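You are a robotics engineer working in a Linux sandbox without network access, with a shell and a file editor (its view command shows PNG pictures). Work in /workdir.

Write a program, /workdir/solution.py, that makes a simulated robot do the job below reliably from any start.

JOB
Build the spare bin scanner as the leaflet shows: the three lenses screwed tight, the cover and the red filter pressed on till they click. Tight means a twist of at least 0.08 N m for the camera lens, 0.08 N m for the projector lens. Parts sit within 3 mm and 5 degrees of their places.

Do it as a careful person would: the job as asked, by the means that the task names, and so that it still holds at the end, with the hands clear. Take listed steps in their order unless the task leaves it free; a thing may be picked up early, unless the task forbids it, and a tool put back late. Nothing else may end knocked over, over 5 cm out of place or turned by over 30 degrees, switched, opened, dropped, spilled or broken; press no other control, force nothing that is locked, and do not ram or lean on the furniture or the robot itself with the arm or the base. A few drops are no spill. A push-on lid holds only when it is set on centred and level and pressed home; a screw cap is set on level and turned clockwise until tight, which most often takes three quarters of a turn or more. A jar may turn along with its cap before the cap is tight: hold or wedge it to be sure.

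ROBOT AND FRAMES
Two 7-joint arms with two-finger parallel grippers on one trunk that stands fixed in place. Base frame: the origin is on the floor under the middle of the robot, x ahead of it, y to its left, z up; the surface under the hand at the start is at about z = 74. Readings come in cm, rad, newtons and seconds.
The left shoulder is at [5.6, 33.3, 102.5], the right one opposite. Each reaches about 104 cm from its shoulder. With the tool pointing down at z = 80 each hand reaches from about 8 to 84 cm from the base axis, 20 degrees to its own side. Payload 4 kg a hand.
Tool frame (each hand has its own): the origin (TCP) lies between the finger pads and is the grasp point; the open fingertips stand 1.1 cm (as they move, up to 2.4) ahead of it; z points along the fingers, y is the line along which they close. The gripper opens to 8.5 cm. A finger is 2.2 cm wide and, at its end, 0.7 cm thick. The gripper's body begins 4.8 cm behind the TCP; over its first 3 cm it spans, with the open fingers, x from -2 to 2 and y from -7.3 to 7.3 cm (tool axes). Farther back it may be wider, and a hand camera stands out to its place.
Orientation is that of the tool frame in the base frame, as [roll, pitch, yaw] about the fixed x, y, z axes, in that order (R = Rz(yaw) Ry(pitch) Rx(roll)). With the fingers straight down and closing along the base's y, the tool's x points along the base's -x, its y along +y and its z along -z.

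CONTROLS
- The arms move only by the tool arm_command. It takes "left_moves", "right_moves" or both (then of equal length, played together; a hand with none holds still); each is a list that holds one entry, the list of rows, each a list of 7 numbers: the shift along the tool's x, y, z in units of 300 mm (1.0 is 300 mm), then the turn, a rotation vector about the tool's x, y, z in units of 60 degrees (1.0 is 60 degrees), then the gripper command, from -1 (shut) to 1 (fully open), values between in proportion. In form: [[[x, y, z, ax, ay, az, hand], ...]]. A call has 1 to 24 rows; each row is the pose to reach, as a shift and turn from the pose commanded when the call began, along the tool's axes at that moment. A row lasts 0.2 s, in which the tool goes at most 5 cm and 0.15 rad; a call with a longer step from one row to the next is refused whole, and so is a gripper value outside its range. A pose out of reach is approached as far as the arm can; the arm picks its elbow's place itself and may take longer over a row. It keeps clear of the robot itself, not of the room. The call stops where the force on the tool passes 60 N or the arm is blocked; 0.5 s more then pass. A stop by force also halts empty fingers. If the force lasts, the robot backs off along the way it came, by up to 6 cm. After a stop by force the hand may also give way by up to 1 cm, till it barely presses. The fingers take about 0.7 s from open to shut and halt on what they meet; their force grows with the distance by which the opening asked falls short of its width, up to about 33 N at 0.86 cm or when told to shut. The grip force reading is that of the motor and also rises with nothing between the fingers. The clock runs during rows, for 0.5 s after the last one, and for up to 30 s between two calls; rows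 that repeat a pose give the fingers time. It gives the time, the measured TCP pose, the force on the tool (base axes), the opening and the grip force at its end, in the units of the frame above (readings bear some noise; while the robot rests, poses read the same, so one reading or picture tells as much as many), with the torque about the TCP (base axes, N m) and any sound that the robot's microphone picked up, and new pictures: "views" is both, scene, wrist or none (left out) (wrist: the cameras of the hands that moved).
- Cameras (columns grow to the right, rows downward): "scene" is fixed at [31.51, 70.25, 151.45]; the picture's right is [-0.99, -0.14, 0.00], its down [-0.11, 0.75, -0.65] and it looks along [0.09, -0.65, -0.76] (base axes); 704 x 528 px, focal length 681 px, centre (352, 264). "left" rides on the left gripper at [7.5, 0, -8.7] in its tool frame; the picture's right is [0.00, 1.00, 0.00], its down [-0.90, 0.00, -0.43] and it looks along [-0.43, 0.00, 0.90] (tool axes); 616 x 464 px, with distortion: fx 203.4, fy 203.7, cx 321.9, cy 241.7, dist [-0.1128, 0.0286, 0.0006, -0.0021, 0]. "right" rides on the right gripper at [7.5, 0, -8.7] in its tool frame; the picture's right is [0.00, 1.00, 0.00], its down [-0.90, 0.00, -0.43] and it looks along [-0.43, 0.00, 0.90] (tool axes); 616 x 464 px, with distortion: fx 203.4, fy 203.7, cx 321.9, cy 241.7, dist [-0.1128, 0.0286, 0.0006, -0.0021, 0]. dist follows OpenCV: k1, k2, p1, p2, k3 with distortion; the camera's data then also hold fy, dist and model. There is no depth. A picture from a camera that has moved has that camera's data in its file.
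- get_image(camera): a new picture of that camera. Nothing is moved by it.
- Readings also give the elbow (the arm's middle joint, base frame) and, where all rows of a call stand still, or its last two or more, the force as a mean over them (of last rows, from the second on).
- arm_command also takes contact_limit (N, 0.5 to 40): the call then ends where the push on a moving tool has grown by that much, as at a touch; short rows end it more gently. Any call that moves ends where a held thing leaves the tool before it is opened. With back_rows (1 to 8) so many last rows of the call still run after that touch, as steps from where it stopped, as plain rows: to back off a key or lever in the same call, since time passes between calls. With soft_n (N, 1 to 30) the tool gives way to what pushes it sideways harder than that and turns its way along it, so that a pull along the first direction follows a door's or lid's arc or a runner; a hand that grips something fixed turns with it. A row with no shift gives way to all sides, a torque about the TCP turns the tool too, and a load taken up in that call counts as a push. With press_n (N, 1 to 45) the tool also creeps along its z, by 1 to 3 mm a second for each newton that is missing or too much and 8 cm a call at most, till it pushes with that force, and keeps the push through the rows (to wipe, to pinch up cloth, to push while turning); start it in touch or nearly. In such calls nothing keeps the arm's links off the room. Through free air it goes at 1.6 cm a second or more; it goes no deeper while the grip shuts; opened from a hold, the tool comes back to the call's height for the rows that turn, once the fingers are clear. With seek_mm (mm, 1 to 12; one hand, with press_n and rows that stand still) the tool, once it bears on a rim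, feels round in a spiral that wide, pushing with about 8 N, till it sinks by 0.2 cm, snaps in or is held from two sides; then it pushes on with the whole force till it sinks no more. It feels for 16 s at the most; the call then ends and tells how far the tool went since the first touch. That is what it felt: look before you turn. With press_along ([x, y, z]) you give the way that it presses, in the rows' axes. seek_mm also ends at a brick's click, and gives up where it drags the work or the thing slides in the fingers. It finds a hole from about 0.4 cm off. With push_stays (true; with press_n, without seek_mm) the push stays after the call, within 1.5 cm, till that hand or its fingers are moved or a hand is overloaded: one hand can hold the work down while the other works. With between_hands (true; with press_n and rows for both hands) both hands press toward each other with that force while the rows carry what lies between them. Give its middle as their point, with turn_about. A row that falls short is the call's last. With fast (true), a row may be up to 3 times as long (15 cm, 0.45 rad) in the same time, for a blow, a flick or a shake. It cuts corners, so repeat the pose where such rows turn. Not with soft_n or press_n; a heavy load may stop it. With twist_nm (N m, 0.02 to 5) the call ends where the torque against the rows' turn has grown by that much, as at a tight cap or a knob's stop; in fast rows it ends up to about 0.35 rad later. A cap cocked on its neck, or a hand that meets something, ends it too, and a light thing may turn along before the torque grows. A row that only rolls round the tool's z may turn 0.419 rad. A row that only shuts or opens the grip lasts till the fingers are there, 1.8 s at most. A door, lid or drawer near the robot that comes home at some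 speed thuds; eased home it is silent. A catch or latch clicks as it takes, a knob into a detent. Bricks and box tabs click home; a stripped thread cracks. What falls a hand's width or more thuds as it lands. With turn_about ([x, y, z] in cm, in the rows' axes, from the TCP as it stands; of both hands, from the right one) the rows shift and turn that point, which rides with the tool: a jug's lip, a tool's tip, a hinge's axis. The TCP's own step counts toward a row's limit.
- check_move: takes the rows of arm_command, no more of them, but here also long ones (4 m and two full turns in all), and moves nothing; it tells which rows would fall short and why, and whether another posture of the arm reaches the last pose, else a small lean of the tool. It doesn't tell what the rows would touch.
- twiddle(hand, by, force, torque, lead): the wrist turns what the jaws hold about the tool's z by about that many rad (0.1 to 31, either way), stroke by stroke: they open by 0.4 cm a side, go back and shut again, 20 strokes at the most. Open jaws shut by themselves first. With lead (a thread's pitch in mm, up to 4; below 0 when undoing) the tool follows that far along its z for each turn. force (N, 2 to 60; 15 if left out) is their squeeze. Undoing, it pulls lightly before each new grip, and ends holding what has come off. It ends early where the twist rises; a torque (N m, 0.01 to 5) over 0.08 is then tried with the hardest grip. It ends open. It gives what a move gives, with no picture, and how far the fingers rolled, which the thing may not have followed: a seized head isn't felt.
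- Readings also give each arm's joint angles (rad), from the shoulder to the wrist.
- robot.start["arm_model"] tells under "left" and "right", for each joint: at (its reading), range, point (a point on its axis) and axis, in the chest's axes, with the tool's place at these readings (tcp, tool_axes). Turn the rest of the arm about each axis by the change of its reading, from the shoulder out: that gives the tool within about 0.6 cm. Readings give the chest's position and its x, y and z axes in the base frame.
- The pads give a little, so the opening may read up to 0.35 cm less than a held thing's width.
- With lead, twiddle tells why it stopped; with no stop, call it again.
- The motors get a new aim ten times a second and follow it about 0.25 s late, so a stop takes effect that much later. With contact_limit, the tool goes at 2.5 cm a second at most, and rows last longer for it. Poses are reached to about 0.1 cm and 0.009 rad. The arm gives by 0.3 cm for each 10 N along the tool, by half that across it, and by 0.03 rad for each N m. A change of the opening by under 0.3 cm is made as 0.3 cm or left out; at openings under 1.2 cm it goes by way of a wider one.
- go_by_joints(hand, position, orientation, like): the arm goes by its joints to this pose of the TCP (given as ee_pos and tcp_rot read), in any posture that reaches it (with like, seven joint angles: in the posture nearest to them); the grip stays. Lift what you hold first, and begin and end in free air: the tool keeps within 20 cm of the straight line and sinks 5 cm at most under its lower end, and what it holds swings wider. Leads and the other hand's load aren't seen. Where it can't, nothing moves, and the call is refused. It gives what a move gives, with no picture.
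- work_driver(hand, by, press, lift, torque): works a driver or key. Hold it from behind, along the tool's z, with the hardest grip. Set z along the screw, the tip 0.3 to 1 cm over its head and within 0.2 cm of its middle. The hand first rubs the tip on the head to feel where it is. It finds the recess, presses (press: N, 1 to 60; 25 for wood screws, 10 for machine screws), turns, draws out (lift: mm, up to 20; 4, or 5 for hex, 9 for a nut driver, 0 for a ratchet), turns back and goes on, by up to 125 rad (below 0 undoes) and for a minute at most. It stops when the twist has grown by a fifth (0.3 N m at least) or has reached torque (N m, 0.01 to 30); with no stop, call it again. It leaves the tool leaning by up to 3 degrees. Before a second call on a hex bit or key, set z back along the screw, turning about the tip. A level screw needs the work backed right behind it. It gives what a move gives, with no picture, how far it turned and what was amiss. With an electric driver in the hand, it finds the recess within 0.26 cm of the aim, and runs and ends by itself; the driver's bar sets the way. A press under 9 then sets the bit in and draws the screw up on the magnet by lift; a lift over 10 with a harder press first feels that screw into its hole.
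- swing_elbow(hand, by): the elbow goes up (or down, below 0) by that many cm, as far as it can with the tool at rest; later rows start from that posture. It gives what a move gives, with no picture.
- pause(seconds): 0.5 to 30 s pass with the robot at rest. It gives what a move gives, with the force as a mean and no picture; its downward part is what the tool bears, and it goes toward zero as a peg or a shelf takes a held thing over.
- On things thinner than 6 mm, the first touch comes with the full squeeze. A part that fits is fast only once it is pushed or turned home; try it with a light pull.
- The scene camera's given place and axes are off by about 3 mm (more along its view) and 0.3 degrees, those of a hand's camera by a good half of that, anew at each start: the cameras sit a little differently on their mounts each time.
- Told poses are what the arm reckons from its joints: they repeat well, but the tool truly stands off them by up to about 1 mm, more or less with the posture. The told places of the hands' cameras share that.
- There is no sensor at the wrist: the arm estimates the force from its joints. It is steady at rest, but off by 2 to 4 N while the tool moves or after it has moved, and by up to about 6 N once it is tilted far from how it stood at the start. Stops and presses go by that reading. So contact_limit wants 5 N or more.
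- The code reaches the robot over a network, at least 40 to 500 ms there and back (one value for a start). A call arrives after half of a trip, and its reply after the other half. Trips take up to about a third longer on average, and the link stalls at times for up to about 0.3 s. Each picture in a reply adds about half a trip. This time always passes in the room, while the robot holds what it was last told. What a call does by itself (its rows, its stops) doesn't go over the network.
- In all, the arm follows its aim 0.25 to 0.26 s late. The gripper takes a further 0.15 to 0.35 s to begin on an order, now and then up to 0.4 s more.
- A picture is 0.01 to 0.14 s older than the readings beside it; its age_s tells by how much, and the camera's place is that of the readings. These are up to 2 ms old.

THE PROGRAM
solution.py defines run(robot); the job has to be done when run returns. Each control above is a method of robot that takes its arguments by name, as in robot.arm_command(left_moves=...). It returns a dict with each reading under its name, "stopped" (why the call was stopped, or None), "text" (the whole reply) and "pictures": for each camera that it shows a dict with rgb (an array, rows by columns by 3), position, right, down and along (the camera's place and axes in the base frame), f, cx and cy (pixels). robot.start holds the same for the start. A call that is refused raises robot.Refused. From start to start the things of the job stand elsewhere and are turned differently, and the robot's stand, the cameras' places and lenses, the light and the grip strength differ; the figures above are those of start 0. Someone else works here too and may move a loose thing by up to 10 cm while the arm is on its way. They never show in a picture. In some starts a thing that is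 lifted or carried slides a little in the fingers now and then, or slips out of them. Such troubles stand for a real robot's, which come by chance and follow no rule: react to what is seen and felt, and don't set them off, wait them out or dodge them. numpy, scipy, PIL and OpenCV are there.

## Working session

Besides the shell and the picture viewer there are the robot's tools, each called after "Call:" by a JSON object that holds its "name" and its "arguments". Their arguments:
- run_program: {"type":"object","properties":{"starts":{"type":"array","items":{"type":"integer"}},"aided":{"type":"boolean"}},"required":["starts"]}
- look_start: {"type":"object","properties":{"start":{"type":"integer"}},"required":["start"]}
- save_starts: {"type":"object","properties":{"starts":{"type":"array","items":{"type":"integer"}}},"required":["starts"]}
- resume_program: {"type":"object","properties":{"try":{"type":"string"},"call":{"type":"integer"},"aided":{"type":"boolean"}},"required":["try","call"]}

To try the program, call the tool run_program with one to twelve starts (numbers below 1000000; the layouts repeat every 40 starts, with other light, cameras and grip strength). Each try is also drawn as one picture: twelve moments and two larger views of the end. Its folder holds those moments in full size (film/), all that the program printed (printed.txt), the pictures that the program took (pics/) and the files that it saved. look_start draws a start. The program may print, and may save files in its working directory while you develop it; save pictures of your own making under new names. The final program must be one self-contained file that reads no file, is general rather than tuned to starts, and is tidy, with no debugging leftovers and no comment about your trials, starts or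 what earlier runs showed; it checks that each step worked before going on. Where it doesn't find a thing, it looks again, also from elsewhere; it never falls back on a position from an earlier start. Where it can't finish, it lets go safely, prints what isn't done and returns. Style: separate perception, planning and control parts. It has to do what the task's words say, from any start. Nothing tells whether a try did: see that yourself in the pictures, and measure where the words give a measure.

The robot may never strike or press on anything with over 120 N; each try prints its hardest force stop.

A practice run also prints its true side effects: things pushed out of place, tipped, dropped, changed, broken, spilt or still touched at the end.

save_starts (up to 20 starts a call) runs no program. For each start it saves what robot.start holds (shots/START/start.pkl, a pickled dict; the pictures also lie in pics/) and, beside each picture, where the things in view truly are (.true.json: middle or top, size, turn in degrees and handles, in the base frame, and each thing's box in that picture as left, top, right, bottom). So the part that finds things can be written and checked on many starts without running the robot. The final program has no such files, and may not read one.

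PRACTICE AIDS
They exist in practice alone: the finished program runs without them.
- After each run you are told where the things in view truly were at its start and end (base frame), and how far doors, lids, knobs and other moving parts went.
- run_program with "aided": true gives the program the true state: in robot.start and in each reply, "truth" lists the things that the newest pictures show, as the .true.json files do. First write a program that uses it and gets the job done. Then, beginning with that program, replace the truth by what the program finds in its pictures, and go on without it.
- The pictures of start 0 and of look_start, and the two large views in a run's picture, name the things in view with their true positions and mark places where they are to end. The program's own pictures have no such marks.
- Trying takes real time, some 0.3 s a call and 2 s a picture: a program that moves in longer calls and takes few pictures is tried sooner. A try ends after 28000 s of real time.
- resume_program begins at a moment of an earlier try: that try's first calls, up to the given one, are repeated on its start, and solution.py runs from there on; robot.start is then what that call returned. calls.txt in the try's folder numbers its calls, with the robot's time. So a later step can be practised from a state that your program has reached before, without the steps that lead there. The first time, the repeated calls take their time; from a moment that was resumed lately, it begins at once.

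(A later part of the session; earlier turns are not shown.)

```bash
cd /workdir; cat src/30_views.py src/40_search.py
```

```text
# ======================================================================
# Perception: pictures
# ======================================================================

def sample(image, uv):
    """Bilinear values of an image at pixel places; zero outside it."""
    flat = uv.reshape(-1, 2).astype(np.float32)
    padded = np.concatenate([flat, np.zeros((-len(flat) % 512, 2), np.float32)]).reshape(-1, 512, 2)
    values = cv2.remap(image, padded, None, cv2.INTER_LINEAR).reshape((-1,) + image.shape[2:])
    return values[:len(flat)].reshape(uv.shape[:-1] + image.shape[2:])


@dataclass
class Camera:
    """What has been learnt about a hand's camera."""
    mount: np.ndarray = field(default_factory=pose)         # correction of its told pose
    grey: np.ndarray = field(default_factory=lambda: np.float32([135, 135, 135]))


class View:
    """A hand camera's picture, with the place of the camera and of the tool that carries it."""

    def __init__(self, picture, tool, opening, source):
        self.rgb, self.tool, self.opening = picture['rgb'], tool, opening
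        self.focal = np.array([picture['f'], picture.get('fy', picture['f'])], np.float32)
        self.centre = np.array([picture['cx'], picture['cy']], np.float32)
        self.lens = [float(k) for k in picture.get('dist', np.zeros(5))]
        self.told = pose(picture['position'])
        self.told[:3, :3] = Rotation.from_matrix(np.array([picture[k] for k in ('right', 'down', 'along')]).T).as_matrix()
        self.source = source
        self.clear = self._clear_of_fingers()
        self.screens = []                       # things that may stand in the way

    @property
    def camera(self):
        return self.told @ self.source.mount

    @property
    def eye(self):
        return self.camera[:3, 3]

    def pixels(self, local):
        """Pixel places of points given in the camera's axes; far outside for what it cannot see."""
        depth = np.maximum(local[..., 2], 1e-3)
        x, y = np.clip(local[..., 0] / depth, -3, 3), np.clip(local[..., 1] / depth, -3, 3)
        k1, k2, p1, p2, k3 = self.lens
        r = x * x + y * y
        radial = np.where(r < 5, 1 + r * (k1 + r * (k2 + r * k3)), 9)
        bent = np.stack([x * radial + 2 * p1 * x * y + p2 * (r + 2 * x * x),
                         y * radial + 2 * p2 * x * y + p1 * (r + 2 * y * y)], -1)
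        return bent * self.focal + self.centre

    def project(self, points):
        return self.pixels(apply(inverse(self.camera), points).astype(np.float32))

    def sees(self, points):
        points = np.asarray(points, float)
        return (sample(self.clear, self.project(points)) > 200) & ~self.screened(points)

    def blank(self, mask, hulls, margin):
        """Clears the outlines of convex solids (base frame) in a mask."""
        for corners in hulls:
            pairs = np.array(list(itertools.combinations(range(len(corners)), 2)) if len(corners) == 8 else [(0, 0)])
            between = [corners[pairs[:, 0]] * s + corners[pairs[:, 1]] * (1 - s) for s in (0.25, 0.5, 0.75)]
            outline = cv2.convexHull(np.round(self.project(np.vstack([corners] + between))).astype(np.int32))
            cv2.fillConvexPoly(mask, outline, 0)
            cv2.polylines(mask, [outline], True, 0, 2 * margin + 1)
        return mask

    def _clear_of_fingers(self):
        mask = np.zeros(self.rgb.shape[:2], np.uint8)
        mask[4:-4, 4:-4] = 255
        boxes = finger_boxes(self.opening) + [((-3.2, -4.3, -8.0), (3.2, 4.3, -6.2))]
        return self.blank(mask, [apply(self.tool, list(itertools.product(*zip(*box)))) for box in boxes], 2)

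    def without(self, things):
        """A copy of this view that ignores the parts of the picture that show these things."""
        other = copy.copy(self)
        other.clear = self.blank(self.clear.copy(), [apply(t.pose, h) for t in things for h in t.shape.hulls()], 2)
        return other

    def among(self, things):
        """A copy of this view that knows what these things hide."""
        other = copy.copy(self)
        other.screens = things
        return other

    def screened(self, points):
        hidden = np.zeros(points.shape[:-1], bool)
        for thing in self.screens:
            to_thing = inverse(thing.pose)
            hidden |= thing.shape.hides(apply(to_thing, points), apply(to_thing, self.eye), skin=0.08)
        return hidden

    def slopes(self):
        """Colour gradient tensor (xx, xy, yy), in units of the picture's grain."""
        if id(self.rgb) not in SLOPES:
            smooth = cv2.GaussianBlur(np.sqrt(self.rgb.astype(np.float32) + 20), (0, 0), 0.6)
            gx, gy = cv2.Scharr(smooth, -1, 1, 0), cv2.Scharr(smooth, -1, 0, 1)
            ones = np.ones((1, 3), np.float32)
            tensor = cv2.merge([cv2.transform(a * b, ones) for a, b in ((gx, gx), (gx, gy), (gy, gy))])
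            grain = np.median(tensor[::4, ::4, 0] + tensor[::4, ::4, 2])
            SLOPES[id(self.rgb)] = (self.rgb, tensor / np.float32(grain + 4.0))
            if len(SLOPES) > 6:
                del SLOPES[next(iter(SLOPES))]
        return SLOPES[id(self.rgb)][1]

    def plainness(self, uv):
        """How even the picture is round pixel places, from 0 to 1."""
        tensor = sample(self.slopes(), uv)
        return ramp(np.sqrt(tensor[..., 0] + tensor[..., 2]), 7.0, 2.5)

    def colours(self, uv):
        """Colours at pixel places, with the kit board's grey as (1, 1, 1)."""
        return (sample(self.rgb, uv + 0.35) / np.float32(2) + sample(self.rgb, uv - 0.35) / np.float32(2) + 4) / (self.source.grey + 4)


SLOPES = {}


def likeness(colours, name):
    """How much colours (relative to the board's grey) look like the named one, from 0 to 1."""
    r, g, b = colours[..., 0], colours[..., 1], colours[..., 2]
    light = (r + g + b) / 3
    warm, greenish = (r - b) / (r + b + 0.1), (g - (r + b) / 2) / (light + 0.05)
    yellowish = (g - b) / np.maximum(r - b, 0.05)
    plain = ramp(np.abs(warm), 0.26, 0.17) * ramp(np.abs(greenish), 0.15, 0.08)
    return {
        'orange': lambda: ramp(warm, 0.1, 0.24) * ramp(yellowish, 0.12, 0.22) * ramp(r / g, 1.03, 1.15),
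        'red': lambda: ramp(warm, 0.12, 0.25) * ramp(yellowish, 0.24, 0.14),
        'green': lambda: ramp(greenish, 0.12, 0.28) * np.maximum(ramp(light, 0.8, 0.55), ramp(greenish, 0.3, 0.45)),
        'blue': lambda: ramp(warm, -0.1, -0.22),
        'black': lambda: ramp(light, 0.7, 0.48) * ramp(np.abs(warm), 0.3, 0.2) * ramp(greenish, 0.22, 0.12),
        'paper': lambda: ramp(light, 0.95, 1.15) * ramp(np.abs(greenish), 0.12, 0.07),
        'dark': lambda: ramp(light, 1.1, 0.9) * ramp(greenish, 0.12, 0.07),
        'pale': lambda: (0.6 * ramp(light, 0.45, 0.7) + 0.4 * ramp(light, 1.05, 1.25)) * plain,
        'silver': lambda: ramp(light, 0.45, 0.8) * plain,
    }[name]()


# ======================================================================
# Perception: fitting a shape to the edges in pictures
# ======================================================================

def edge_strength(view, uv, normal):
    """How strongly the picture changes across a line through uv with this normal (0 to 1), and the raw slope."""
    xx, xy, yy = np.moveaxis(sample(view.slopes(), uv), -1, 0)
    nx, ny = normal[..., 0], normal[..., 1]
    across = xx * nx * nx + 2 * xy * nx * ny + yy * ny * ny
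    slope = np.sqrt(np.maximum(across - 3 * (xx + yy - across), 0))
    return slope / (slope + 2.5), slope


class Traces:
    """The edge points of a shape at a stack of poses, as one view shows them."""

    def __init__(self, shape, poses, view):
        to_camera = (inverse(view.camera) @ poses).astype(np.float32)
        points, along, size, weight = shape.outline(inverse(to_camera)[:, :3, 3])
        local = apply(to_camera, points).astype(np.float32)
        along = along @ np.swapaxes(to_camera[:, :3, :3], 1, 2)
        across = np.cross(unit(local), along)
        facing = length(across)
        across /= facing[..., None] + 1e-6
        self.view, self.local, self.uv = view, local, view.pixels(local)
        tangent = unit(view.pixels(local + 0.05 * along) - self.uv)
        self.normal = np.stack([-tangent[..., 1], tangent[..., 0]], -1)
        self.gain = np.sum((view.pixels(local + 0.05 * across) - self.uv) * self.normal, -1) / 0.05
        self.pull = across * self.gain[..., None]           # pixels along the normal for each cm, camera axes
        self.weight = weight * facing * size * (sample(view.clear, self.uv) > 200)
        if view.screens:
            self.weight *= ~view.screened(apply(poses, points))

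    def match(self, reach):
        """Pixel offsets to the likeliest edge within reach (pixels), and the trust in each."""
        offsets, trust = np.zeros((2,) + self.weight.shape, np.float32)
        live = self.weight > 0
        if not live.any():
            return offsets, trust
        step = max(0.7, reach / 5)
        ticks = np.arange(-np.ceil(reach / step) - 1, np.ceil(reach / step) + 2, dtype=np.float32) * step
        normal = self.normal[live][:, None]
        strength, slope = edge_strength(self.view, self.uv[live][:, None] + ticks[:, None] * normal, normal)
        peaks = (slope[:, 1:-1] >= slope[:, :-2]) & (slope[:, 1:-1] > slope[:, 2:])
        merit = peaks * strength[:, 1:-1] ** 2 * np.exp(-0.5 * (ticks[1:-1] / (0.7 * reach)) ** 2)
        rows, best = np.arange(len(merit)), merit.argmax(1)
        before, top, after = slope[rows, best], slope[rows, best + 1], slope[rows, best + 2]
        offsets[live] = ticks[best + 1] + step * np.clip(0.5 * (after - before) / (2 * top - before - after + 1e-6), -1, 1)
        trust[live] = merit[rows, best]
        return offsets, trust * self.weight / (1 + (offsets / (0.5 * reach)) ** 2)

    def support(self):
        return edge_strength(self.view, self.uv, self.normal)[0]


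ANYHOW = (3.0, 3.0, 3.0, 1.0, 1.0, 1.0)             # leeway of a fit: cm along, rad about x, y, z
STANDING = (3.0, 3.0, 0.001, 1e-4, 1e-4, 1.0)


def refine(shape, poses, views, reaches, leeway=ANYHOW, axes=np.eye(3)):
    """Moves a stack of poses so that the shape's edges fall on the pictures' edges.

    The leeway, along and about the given axes, tells how far the poses are expected to be off.
    """
    spread = np.kron(np.eye(2), axes)
    stiffness = spread @ np.diag(0.1 / np.square(leeway)) @ spread.T
    moved = np.zeros((len(poses), 6))
    for reach in reaches:
        middle = apply(poses, [shape.middle])[:, 0]
        normal = np.tile(stiffness + np.diag([0.5] * 3 + [2.0] * 3), (len(poses), 1, 1))
        pull = -moved @ stiffness
        for view in views:
            traces = Traces(shape, poses, view)
            offsets, trust = traces.match(reach)
            lever = traces.local - apply(inverse(view.camera), middle)[:, None].astype(np.float32)
            to_base = view.camera[:3, :3].T.astype(np.float32)
            rows = np.concatenate([traces.pull @ to_base, np.cross(lever, traces.pull) @ to_base], -1)
            weighted = np.swapaxes(rows * trust[..., None], 1, 2)
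            normal += weighted @ rows
            pull += (weighted @ offsets[..., None])[..., 0]
        step = np.linalg.solve(normal, pull[..., None])[..., 0]
        poses = shifted(turned(poses, step[:, 3:], middle), step[:, :3])
        moved += step
    return poses


def misfit(shape, poses, view, samples, measure):
    """The share of a shape's surface samples at which a measure on the picture is not as their sign says."""
    own, eyes = samples[:, :3], apply(inverse(poses), [view.eye])
    points = apply(poses, own)
    weight = ramp(np.sum(unit(eyes - own) * samples[:, 3:6], -1), 0.2, 0.7) * ~shape.hides(own, eyes) * view.sees(points)
    wrong = 0.5 - samples[:, 6] * (measure(view.project(points)) - 0.5)
    return np.sum(weight * wrong, 1) / (weight.sum(1) + 1.5)


def judge(shape, poses, views):
    """For a stack of poses: a score to rank them by, the share of the shape that the pictures bear out,
    and the length of edge that a picture should show."""
    score, found, sought = np.zeros((3, len(poses)))
    for view in views:
        traces = Traces(shape, poses, view)
        backed, drawn = np.sum(traces.weight * traces.support(), 1), traces.weight.sum(1)
        wrong = 0
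        if shape.colour:
            wrong += misfit(shape, poses, view, shape.patches, lambda uv: likeness(view.colours(uv), shape.colour))
        if len(shape.textures):
            wrong += 0.7 * misfit(shape, poses, view, shape.textures, view.plainness)
        score += backed - (0.35 + 0.4 * wrong) * drawn
        found += backed * (1 - 0.5 * wrong)
        sought += drawn
    return score / len(views), found / np.maximum(sought, 5.0), sought / len(views)


def calibrate(shape, T, views):
    """Finds how a camera truly sits on its hand, from its views of one standing thing; gives the thing's pose."""
    mount = views[0].source.mount
    stiffness = np.diag(0.1 / np.square([0.2] * 3 + [0.004] * 3 + [3.0, 3.0, 1.0]))
    for reach in (4, 3, 2.5, 2, 1.5, 1.5):
        normal = stiffness.copy()
        pull = -stiffness @ np.r_[mount[:3, 3], rotation_vector(mount[:3, :3]), 0, 0, 0]
        for view in views:
            traces = Traces(shape, T[None], view)
            offsets, trust = (a[0] for a in traces.match(reach))
            local, along = traces.local[0], traces.pull[0]
            to_base = view.camera[:3, :3].T
            turning = np.cross(local - apply(inverse(view.camera), T[:3, 3]), along) @ to_base
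            rows = np.c_[-along, -np.cross(local, along), (along @ to_base)[:, :2], turning[:, 2]]
            normal += (rows.T * trust) @ rows
            pull += (rows.T * trust) @ offsets
        step = np.linalg.solve(normal, pull)
        mount[:] = mount @ pose(step[:3], step[3:6])
        T = shifted(turned(T, UP * step[8]), (step[6], step[7], 0))
    return T


# ======================================================================
# Perception: searching the table
# ======================================================================

class Level:
    """A level plane, divided into cells, on which pictures are laid as if seen from above."""

    def __init__(self, middle, half, z, cell=0.3):
        xs, ys = (middle[i] + np.arange(-half[i], half[i], cell) for i in (0, 1))
        self.points, self.cell = np.stack(np.meshgrid(xs, ys, [z]), -1)[:, :, 0], cell

    def lay(self, view):
        """A view's colours in the cells, and how well it sees each."""
        uv = view.project(self.points)
        seen = cv2.erode((sample(view.clear, uv) > 200).astype(np.float32), np.ones((3, 3)))
        return view.colours(uv), seen * (20 / length(self.points - view.eye)).astype(np.float32) ** 3

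    def mean(self, views, feature):
        """Mean over the views of a feature of the laid pictures; zero where none sees."""
        total, weights = 0, 1e-3
        for view in views:
            colours, weight = self.lay(view)
            total, weights = total + np.atleast_3d(feature(colours)) * weight[..., None], weights + weight[..., None]
        return total / weights

    def smooth(self, values, width):
        return cv2.GaussianBlur(values, (0, 0), width / self.cell)

    def peaks(self, values, apart, count, least):
        """The cells of the highest values that lie some way apart."""
        values, out = values.copy(), []
        while len(out) < count and values.max() > least:
            out.append(np.unravel_index(values.argmax(), values.shape))
            cv2.circle(values, (int(out[-1][1]), int(out[-1][0])), int(apart / self.cell), least, -1)
        return out

    def sweep(self, maps, stencil, yaws, count):
        """The best flat poses of a stencil: a function of the yaw that gives points and their weights on the maps."""
        best, best_yaw = np.full(maps.shape[:2], -1e6, np.float32), np.zeros(maps.shape[:2])
        layers = [np.ascontiguousarray(layer, np.float32) for layer in np.moveaxis(maps, -1, 0)]
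        for yaw in yaws:
            points, weights = stencil(yaw)
            cells = np.round(apply(flat_pose(0, 0, 0, yaw), points)[:, :2] / self.cell).astype(int)
            reach = np.abs(cells).max(0)
            kernel = np.zeros((2 * reach[1] + 1, 2 * reach[0] + 1, len(layers)), np.float32)
            np.add.at(kernel, (cells[:, 1] + reach[1], cells[:, 0] + reach[0]), weights)
            score = sum(cv2.filter2D(layer, -1, kernel[..., i], borderType=cv2.BORDER_CONSTANT)
                        for i, layer in enumerate(layers))
            best_yaw[score > best] = yaw
            best = np.maximum(best, score)
        return [flat_pose(*self.points[cell], best_yaw[cell]) for cell in self.peaks(best, 1.5, count, 0)]


def slope_tensor(colours):
    roots = np.sqrt(colours + np.float32(0.15))
    gx, gy = cv2.Sobel(roots, -1, 1, 0), cv2.Sobel(roots, -1, 0, 1)
    return np.stack([(gx * gx).sum(-1), (gx * gy).sum(-1), (gy * gy).sum(-1)], -1)


def edge_directions(colours):
    """Edges as vectors at twice the angle of their normal, of length 0 to 1."""
    xx, xy, yy = np.moveaxis(slope_tensor(colours), -1, 0)
    return np.stack([xx - yy, 2 * xy], -1) / (xx + yy + 0.05)[..., None]


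def find_flat(shape, views, middle, half, foot, height, yaws, count=3):
    """Searches a stretch of the table for a large standing thing by its edges at one height: pose and its share."""
    edges = shape.edges[np.abs(shape.edges[:, 2] - height) < 0.01]
    margin = length(edges[:, :2]).max()
    level = Level(middle, np.add(half, margin), foot + height, 0.4)

    def stencil(yaw):
        twice = 2 * (np.arctan2(edges[:, 4], edges[:, 3]) + yaw)
        return edges[:, :3], -np.c_[np.cos(twice), np.sin(twice)]

    maps = level.smooth(level.mean(views, edge_directions), 0.3)
    poses = [shifted(T, -UP * height) for T in level.sweep(maps, stencil, yaws, 4 * count)
             if np.all(np.abs(T[:2, 3] - middle[:2]) < half)][:count]
    if not poses:
        return None, 0.0
    if shape.symmetry == 1 and np.ptp(yaws) > 2:
        poses += [turned(T, UP * np.pi) for T in poses]
    poses = refine(shape, np.array(poses), views, (6, 4, 3, 2, 1.5), STANDING)
    score, share, _ = judge(shape, poses, views)
    return poses[score.argmax()], share[score.argmax()]


def find_board(views):
    return find_flat(BOARD, views, (50, 0), (20, 25), TABLE_TOP, 1.0, np.arange(-110, -69, 1.5) * DEG)


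def find_on_board(shape, views, board):
    """The cover, or the chassis with or without it."""
    height = 3.0 if shape is COVER else 0.6
    return find_flat(shape, views, board[:2, 3], (24, 30), BOARD_TOP, height, np.arange(0, 180, 2.5) * DEG)


def find_basket(views, board):
    return find_flat(BASKET, views, apply(board, (-48, 19, 0))[:2], (10, 6), TABLE_TOP, 7.0,
                     yaw_of(board) + np.arange(-6, 7, 1.5) * DEG)[0]


def find_leaflet(views, board):
    """The leaflet's leaning sheet, by its foot edge: paper behind, none in front."""
    level = Level(apply(board, (0, 24, 0)), (12, 40), TABLE_TOP, 0.4)
    paper = level.mean(views, lambda colours: likeness(colours, 'paper'))
    behind, around = lattice((-20.8, 0.3, 0), (20.8, 1.5, 0), 0.6), lattice((-23, -1.2, 0), (23, -0.4, 0), 0.8)
    ends = np.vstack([lattice((x - 1, 0, 0), (x + 1, 1, 0), 0.4) for x in (-23, 23)])
    weights = np.r_[np.ones(len(behind)), -np.ones(len(around) + len(ends))][:, None]
    found = level.sweep(paper, lambda yaw: (np.vstack([behind, around, ends]), weights),
                        yaw_of(board) + np.arange(-20, 21, 1.5) * DEG, 1)
    return found[0] @ LEAFLET_LEAN if found else None


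def find_cloth(views, board):
    """The folded shirt beside the board, as a block."""
    level = Level(apply(board, (48, 10, 0)), (30, 16), TABLE_TOP + 2, 0.4)
    cloth = (level.mean(views, lambda colours: likeness(colours, 'orange'))[..., 0] > 0.6).astype(np.uint8)
    cells = level.points[cv2.morphologyEx(cloth, cv2.MORPH_OPEN, np.ones((15, 15))) > 0]
    if not len(cells):
        return None
    lo, hi = cells.min(0), cells.max(0)
    return Shape('shirt', 2.0).solid((lo[0], lo[1], TABLE_TOP), (hi[0], hi[1], TABLE_TOP + 4.0))


def board_grey(views):
    """The colour that a camera gives to the kit board, which is most of what is not green before the robot."""
    points = lattice((32, -25, BOARD_TOP), (62, 25, BOARD_TOP), 1.0)
    colours = np.vstack([sample(view.rgb, view.project(points))[view.sees(points)] for view in views]).astype(np.float32)
    return np.median(colours[colours[:, 1] < 1.09 * (colours[:, 0] + colours[:, 2]) / 2], axis=0)
```

```bash
cd /workdir; cat src/45_parts.py src/48_world.py
```

```text
FLAT = (BOARD, CHASSIS, COVER, SCANNER)         # things that a part may lie on


def resting_turns(shape, tilts):
    """Turns of a part with these tilts (degrees), about 25 degrees apart."""
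    spins = np.arange(0, 2 * np.pi / shape.symmetry - 0.01, np.pi / 8) if shape.symmetry else [0]
    leans = [tilt * DEG * np.array([np.cos(a), np.sin(a), 0]) for tilt in tilts
             for a in np.linspace(0, 2 * np.pi, max(1, round(13 * np.sin(tilt * DEG))), endpoint=False)]
    return (pose(turn=leans)[:, None] @ pose(turn=np.outer(spins, UP))).reshape(-1, 4, 4)


def ground_under(points, things):
    """Height of the table, or of the flat things on it, under points."""
    height = np.full(points.shape[:-1], TABLE_TOP)
    for thing in things:
        if thing.shape in FLAT:
            local = apply(inverse(thing.pose), points)[..., :2]
            for lo, hi in thing.shape.boxes:
                over = np.all((local > lo[:2]) & (local < hi[:2]), axis=-1)
                height = np.where(over, np.maximum(height, thing.pose[2, 3] + hi[2]), height)
    return height


def height_over_ground(shape, poses, things):
    points = apply(poses, shape.skin)
    return np.min(points[..., 2] - ground_under(points, things), axis=-1)


def best_views(views, point, count):
    """Near views of a point from differing directions."""
    around = point + lattice((-1.5, -1.5, 0), (1.5, 1.5, 1.5), 1.5)
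    merit = np.array([view.sees(around).mean() ** 2 / length(view.eye - point) for view in views])
    sight = unit(np.array([view.eye for view in views]) - point)
    chosen = []
    while len(chosen) < count and merit.max() > 0.002:
        chosen.append(merit.argmax())
        merit *= ramp(length(sight - sight[chosen[-1]]), 0, 0.35)
    return [views[i] for i in chosen]


def distinct(shape, poses, score, count):
    """The best poses of a stack, no two alike."""
    middles, chosen = apply(poses, [shape.middle])[:, 0], []
    for i in np.argsort(-score):
        spin = wrap(yaw_of(inverse(poses[chosen]) @ poses[i]) * shape.symmetry)
        alike = (length(middles[chosen] - middles[i]) < 0.25) & (poses[chosen, :3, 2] @ poses[i, :3, 2] > 0.99)
        if not np.any(alike & (np.abs(spin) < 0.3)):
            chosen.append(i)
        if len(chosen) == count:
            break
    return poses[chosen]


def rank(shape, poses, views, things):
    """Like judge, and poses count for less that float, lie in another thing or stand on their head."""
    score, share, sought = judge(shape, poses, views)
    share = share * np.minimum(sought / (0.28 * shape.edges[:, 6] @ shape.edges[:, 7]), 1)
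    off = np.clip(np.abs(height_over_ground(shape, poses, things)) - 0.3, 0, 1)
    core = apply(poses, (shape.corners[::3] + shape.middle) / 2)
    for thing in things:
        if thing.shape not in FLAT:
            off += 3 * np.mean(thing.clearance(core) < 0, axis=1)
    return score - 2.5 * off - 1.5 * ramp(tilt_of(poses), 100 * DEG, 120 * DEG), share - 0.1 * off


def spill(shape, poses, views, spot):
    """How much of the part's colour that the pictures show round a spot lies outside the part's outline."""
    if shape.colour not in ('orange', 'red'):
        return 0.0
    outside, total = 0.0, 8.0
    for view in views:
        around = spot + lattice((-2.8, -2.8, 0), (2.8, 2.8, 0), 0.4) @ view.camera[:3, :3].T
        around = around[(likeness(view.colours(view.project(around)), shape.colour) > 0.7) & view.sees(around)]
        beyond = apply(inverse(poses), around + 6 * unit(around - view.eye))
        outside += np.sum(~shape.hides(beyond, apply(inverse(poses), [view.eye]), skin=-0.12), 1)
        total += len(around)
    return outside / total


def fit_part(shape, spot, views, things, known=None):
    """Finds how a part lies at about this spot, among other things."""
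    near = [thing for thing in things if thing.clearance(spot) < 8]
    screened = best_views([view.among(near) for view in views], spot, 4)
    if not screened:
        return None
    quick = [view.among([]) for view in screened[:2]]
    chance = np.random.default_rng(len(views))

    def improve(poses, stages):
        for used, reaches, keep in stages:
            poses = refine(shape, poses, used, reaches)
            score = rank(shape, poses, used, near)[0] - 15 * spill(shape, poses, used[:2], spot)
            poses = distinct(shape, poses, score, keep)
        return poses

    def set_down(turns, about, scatter):
        poses = shifted(turns, about - apply(turns, [shape.middle])[:, 0] + chance.normal(0, scatter, (len(turns), 3)))
        return shifted(poses, -np.outer(height_over_ground(shape, poses, near), UP))

    turns = np.concatenate([resting_turns(shape, (0, 0, 0, 0, 20, 20, 40, 65, 90))] * (1 if shape.symmetry else 3))
    best = improve(set_down(turns, spot, 0.5), ((quick, (7, 5), 40), (screened[:3], (4, 3), 10), (screened, (2.5, 2), 3)))
    if known is not None:
        best = np.concatenate([best, known[None]])
    quarters = pose(turn=np.vstack([np.eye(3) * k * np.pi / 2 for k in (0, 0, 1, 2, 3)]))
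    for _ in range(3):
        before, turns = best[0], (best[[0, 0, 0, -2, -1], None] @ quarters).reshape(-1, 4, 4)
        turns = pose(turn=chance.normal(0, 0.15, (len(turns), 3))) @ turns
        poses = np.concatenate([best, set_down(turns, apply(before, shape.middle), 0.35)])
        best = improve(poses, ((screened[:3], (5, 3), 10), (screened, (2.5, 2, 1.5), 3)))
        if distance(best[0], before) < 0.15 and best[0, :3, 2] @ before[:3, 2] > 0.995:
            break
    return Thing(shape, best[0], rank(shape, best[:1], screened, near)[1][0], tuple(screened))


def set_flat(shape, T, things):
    """The nearest pose in which a part rests flat on the ground; None if there is none close by."""
    upward = T[2, :3]
    faces = np.eye(3) if shape.symmetry else np.array([UP, unit(upward * (1, 1, 0))])
    face = faces[np.abs(faces @ upward).argmax()]
    if abs(face @ upward) < np.cos(11 * DEG):
        return None
    flat = turned(T, turn_onto(T[:3, :3] @ face * np.sign(face @ upward), UP), apply(T, shape.middle))
    flat = shifted(flat, -UP * height_over_ground(shape, flat, things))
    gap = apply(flat, shape.corners)[:, 2].min() - ground_under(apply(flat, shape.middle), things)
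    return flat if gap < 0.1 else None


def come_to_rest(part, things):
    """The part resting flat on the ground if the pictures bear that out, else as it was fitted."""
    flat = set_flat(part.shape, part.pose, things)
    if flat is not None:
        flat = refine(part.shape, flat[None], part.views, (3, 2, 1.5), STANDING)
        share = judge(part.shape, np.array([flat[0], part.pose]), part.views)[1]
        if share[0] > 0.8 * share[1]:
            return Thing(part.shape, flat[0], part.share)
    return part


def card_in_rack(shape, views, board):
    """A card as it stands in one of the rack's slots."""
    slots = board.pose @ pose([(-27.2, y, 1.0) for y in (6.0, -4.0)])
    views = [view.among([board]) for view in best_views(views, slots[:, :3, 3].mean(0), 4)]
    if not views:
        return None
    slots = refine(shape, slots, views, (3, 2, 1.5), (0.3, 0.3, 0.001, 1e-4, 1e-4, 0.03))
    score, share, _ = judge(shape, slots, views)
    return Thing(shape, slots[score.argmax()], share[score.argmax()])


class Spots:
    """Places in a stretch of the table where something small stands out, and the colours there."""

    NAMES = ('orange', 'red', 'green', 'blue', 'black', 'pale')

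    def __init__(self, views, things, middle, half):
        self.level = Level(middle, half, BOARD_TOP)
        self.level.points[..., 2] = np.maximum(ground_under(self.level.points, things), BOARD_TOP) + 1.2
        self.maps = dict(zip(('corners',) + self.NAMES, np.moveaxis(self.level.mean(views, self._features), -1, 0)))

    def _features(self, colours):
        inside = cv2.erode((colours.max(-1) > 0.04).astype(np.float32), np.ones((5, 5)))
        xx, xy, yy = np.moveaxis(self.level.smooth(slope_tensor(colours) * inside[..., None], 0.8), -1, 0)
        least = (xx + yy) / 2 - np.sqrt((xx - yy) ** 2 / 4 + xy * xy)
        return np.stack([least / (least + 0.12)] + [likeness(colours, name) for name in self.NAMES], -1)

    def of(self, colour, things, count):
        """The likeliest spots for a part of this colour, clear of the things known."""
        level = self.level
        evidence = level.smooth(self.maps[colour], 0.9)
        if colour in ('black', 'pale'):
            evidence = self.maps['corners'] * (0.3 + np.minimum(evidence, 0.45))
        for thing in things:
            if thing.shape is not BOARD:
                under = level.points - UP * (1.1 if thing.shape in FLAT else 0.0)
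                evidence = evidence * (0.1 + 0.9 * ramp(thing.clearance(under), 0.0, 0.9))
        evidence = level.smooth(evidence, 1.0 if colour == 'pale' else 0.4)
        return [level.points[cell] for cell in level.peaks(evidence, 3.0, count, 0.03)]


SURE, LIKELY = 0.5, 0.36                        # shares of a fit


def find_parts(wanted, views, things, middle, half):
    """Searches a stretch of the table for the wanted small parts, apart from the things known."""
    spots, found = Spots(views, things, middle, half), []
    for colour in ('green', 'blue', 'orange', 'red', 'black', 'pale'):
        missing = [shape for shape in wanted if shape.colour.replace('silver', 'pale') == colour]
        fits = []
        for count, spot in enumerate(spots.of(colour, things + found, len(missing) + 3) if missing else [], 1):
            fits += filter(None, (fit_part(shape, spot, views, things + found) for shape in dict.fromkeys(missing)))
            chosen = choose(missing, fits)
            if len(chosen) == len(missing) and min(fit.share for fit in chosen) > SURE - 0.05 * (count - len(missing)):
                break
        found += choose(missing, fits)
    return found


def choose(wanted, fits):
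    """The best fits, one for each wanted shape and no two at one place."""
    wanted, chosen = list(wanted), []
    for fit in sorted(fits, key=lambda fit: -fit.share):
        if fit.shape in wanted and fit.share > LIKELY and all(length(fit.middle - c.middle) > 2.3 for c in chosen):
            wanted.remove(fit.shape)
            chosen.append(fit)
    return chosen


# ======================================================================
# Perception: what is known of the table
# ======================================================================

def closer_fit(shape, T, views, leeway, scatter):
    """A known pose made exact by new views: the pose and its share."""
    starts = shifted(np.tile(T, (9, 1, 1)), scatter * lattice((-1, -1, 0), (1, 1, 0), 1))
    poses = refine(shape, starts, views, (5, 4, 3, 2, 1.5), leeway)
    score, share, _ = judge(shape, poses, views)
    return poses[score.argmax()], share[score.argmax()]


def in_hand(load, view):
    """How a held part sits in the fingers: as it was taken, unless the picture shows that it has slid."""
    axes = view.tool[:3, :3]
    if load.shape in CARDS and abs(load.pose[1, 0]) > 0.9:      # seen edge on, which tells nothing
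        return load
    play = 0.03
    taken = refine(load.shape, (view.tool @ load.pose)[None], [view], (3, 2, 1.5), (0.1, play, 0.06, 0.005, 0.015, 0.005), axes)
    slides = lattice((-1, 0, -1), (1, 2, 1), 1)
    slid = pose(slides[:, :2] @ [(0.4, 0, 0), (0, 0, 0.5)], np.outer(slides[:, 2], (0, 12 * DEG, 0))) @ load.pose
    slid = refine(load.shape, view.tool @ slid, [view], (5, 4, 3, 2, 1.5), (0.5, play, 0.5, 0.01, 0.3, 0.01), axes)
    poses = np.concatenate([taken, slid])
    share = judge(load.shape, poses, [view])[1]
    best = 0 if share[0] > share.max() - 0.06 else share.argmax()
    return Thing(load.shape, inverse(view.tool) @ poses[best], share[best])


class World:
    """The things on the table, and the parts that are still to be fitted."""

    def __init__(self, needed, fixed):
        self.needed, self.fixed = list(needed), list(fixed)
        self.board = self.scanner = None
        self.slots = dict(zip(CARDS, SLOTS))
        self.loose, self.fitted = [], []        # the fitted parts' poses are in the scanner's frame

    def seated(self):
        return [Thing(part.shape, self.scanner.pose @ part.pose) for part in self.fitted]

    def things(self, but=None):
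        known = [self.board, self.scanner] + self.fixed + self.seated() + self.loose
        return [thing for thing in known if thing is not None and thing is not but]

    def around(self, thing):
        return [other for other in self.things(thing) if other.clearance(thing.middle) < 8 + thing.shape.size.max() / 2]

    def missing(self):
        return list((Counter(self.needed) - Counter(part.shape for part in self.loose)).elements())

    def note_fitted(self, shape, seat):
        self.needed.remove(shape)
        if shape is COVER:
            self.scanner.shape, self.fitted = SCANNER, []
        else:
            self.fitted.append(Thing(shape, seat))

    def find_board(self, views):
        T, share = find_board(views)
        if share > 0.3:
            self.board = Thing(BOARD, T, share)
        return share > 0.3

    def find_surroundings(self, views):
        basket, leaflet, shirt = (find(views, self.board.pose) for find in (find_basket, find_leaflet, find_cloth))
        found = [Thing(BASKET, basket), Thing(LEAFLET, leaflet), Thing(shirt, pose())]
        self.fixed += [thing for thing in found if thing.shape is not None and thing.pose is not None]

    def find_scanner(self, views):
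        shape = self.scanner.shape if self.scanner else CHASSIS
        T, share = find_on_board(shape, views, self.board.pose)
        if share > LIKELY:
            self.scanner = Thing(shape, T, share)
        return share > LIKELY

    def read_marks(self, views):
        """Which slot has the green mark beside it, and which the blue."""
        marks = apply(self.scanner.pose, [(x, -3.4, 0.62) for x in SLOTS])
        votes = 0
        for view in views:
            colours = view.colours(view.project(marks))
            votes += (likeness(colours, 'green') - likeness(colours, 'blue')) * view.among([self.scanner]).sees(marks) @ (1, -1)
        self.slots = dict(zip(CARDS, SLOTS if votes >= 0 else SLOTS[::-1]))

    def check_scanner(self, view, load=None):
        """Makes the scanner's pose exact for this hand; false if the view doesn't show it there."""
        screens = self.around(self.scanner) + ([Thing(load.shape, view.tool @ load.pose)] if load else [])
        T, share = closer_fit(self.scanner.shape, self.scanner.pose, [view.among(screens)], (1, 1, 0.1, 0.002, 0.002, 0.1), 0.2)
        if share > LIKELY:
            self.scanner.pose, self.scanner.share = flat_pose(T[0, 3], T[1, 3], BOARD_TOP, yaw_of(T)), share
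        return share > LIKELY

    def check_part(self, part, views):
        """Makes a part's pose exact; false if the new views don't show it there."""
        views = [view.among(self.around(part)) for view in views]
        leeway = (0.5, 0.5, 0.3, 0.15, 0.15, 0.15) if part.views else (1, 1, 0.06, 1e-4, 1e-4, 0.5)
        T, _ = closer_fit(part.shape, part.pose, views + list(part.views[:3]), leeway, 0.15 if part.views else 0.35)
        share = judge(part.shape, T[None], views)[1][0]
        if share > LIKELY:
            part.pose, part.share = T if part.views else shifted(T, (part.pose - T)[2, 3] * UP), share
        return share > LIKELY

    def shows_seated(self, shape, seat, views):
        """Whether the views show a part in this seat (scanner frame)."""
        if not views:
            return False
        part = Thing(shape, self.scanner.pose @ seat)
        views = [view.among(self.around(part)) for view in views]
        T, share = closer_fit(shape, part.pose, views, (0.3, 0.3, 0.3, 0.1, 0.1, 0.05), 0.08)
        return share > 0.3 and length(apply(T, shape.middle) - part.middle) < 0.6 and tilt_of(T) < 8 * DEG

    def search(self, views, middle, half):
        """Forgets the loose parts that these views show to be gone, and seeks the missing ones in a stretch of the table."""
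        for part in list(self.loose):
            showing = best_views([view.among(self.around(part)) for view in views], part.middle, 3)
            if len(showing) > 1 and np.all(np.abs(part.middle[:2] - middle[:2]) < half) and not self.check_part(part, showing):
                self.loose.remove(part)
        if COVER in self.missing():
            T, share = find_on_board(COVER, [view.without([self.scanner]) for view in views], self.board.pose)
            self.loose += [Thing(COVER, T, share)] if share > 0.42 else []
        for shape in set(CARDS) & set(self.missing()):
            card = card_in_rack(shape, views, self.board)
            self.loose += [card] if card and card.share > SURE else []
        wanted = [shape for shape in self.missing() if shape is not COVER]
        if wanted:
            things = self.things()
            self.loose += [come_to_rest(part, things) for part in find_parts(wanted, views, things, middle, half)]

    def study(self, part, views):
        """Fits a part anew from close views; false if they don't show it."""
        self.loose.remove(part)
        found = fit_part(part.shape, part.middle, views + list(part.views[:2]), self.things(), part.pose)
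        if found and judge(found.shape, found.pose[None], [view.among(self.around(found)) for view in views])[1][0] > LIKELY:
            self.loose.append(come_to_rest(found, self.things()))
            return self.loose[-1]
        return None
```

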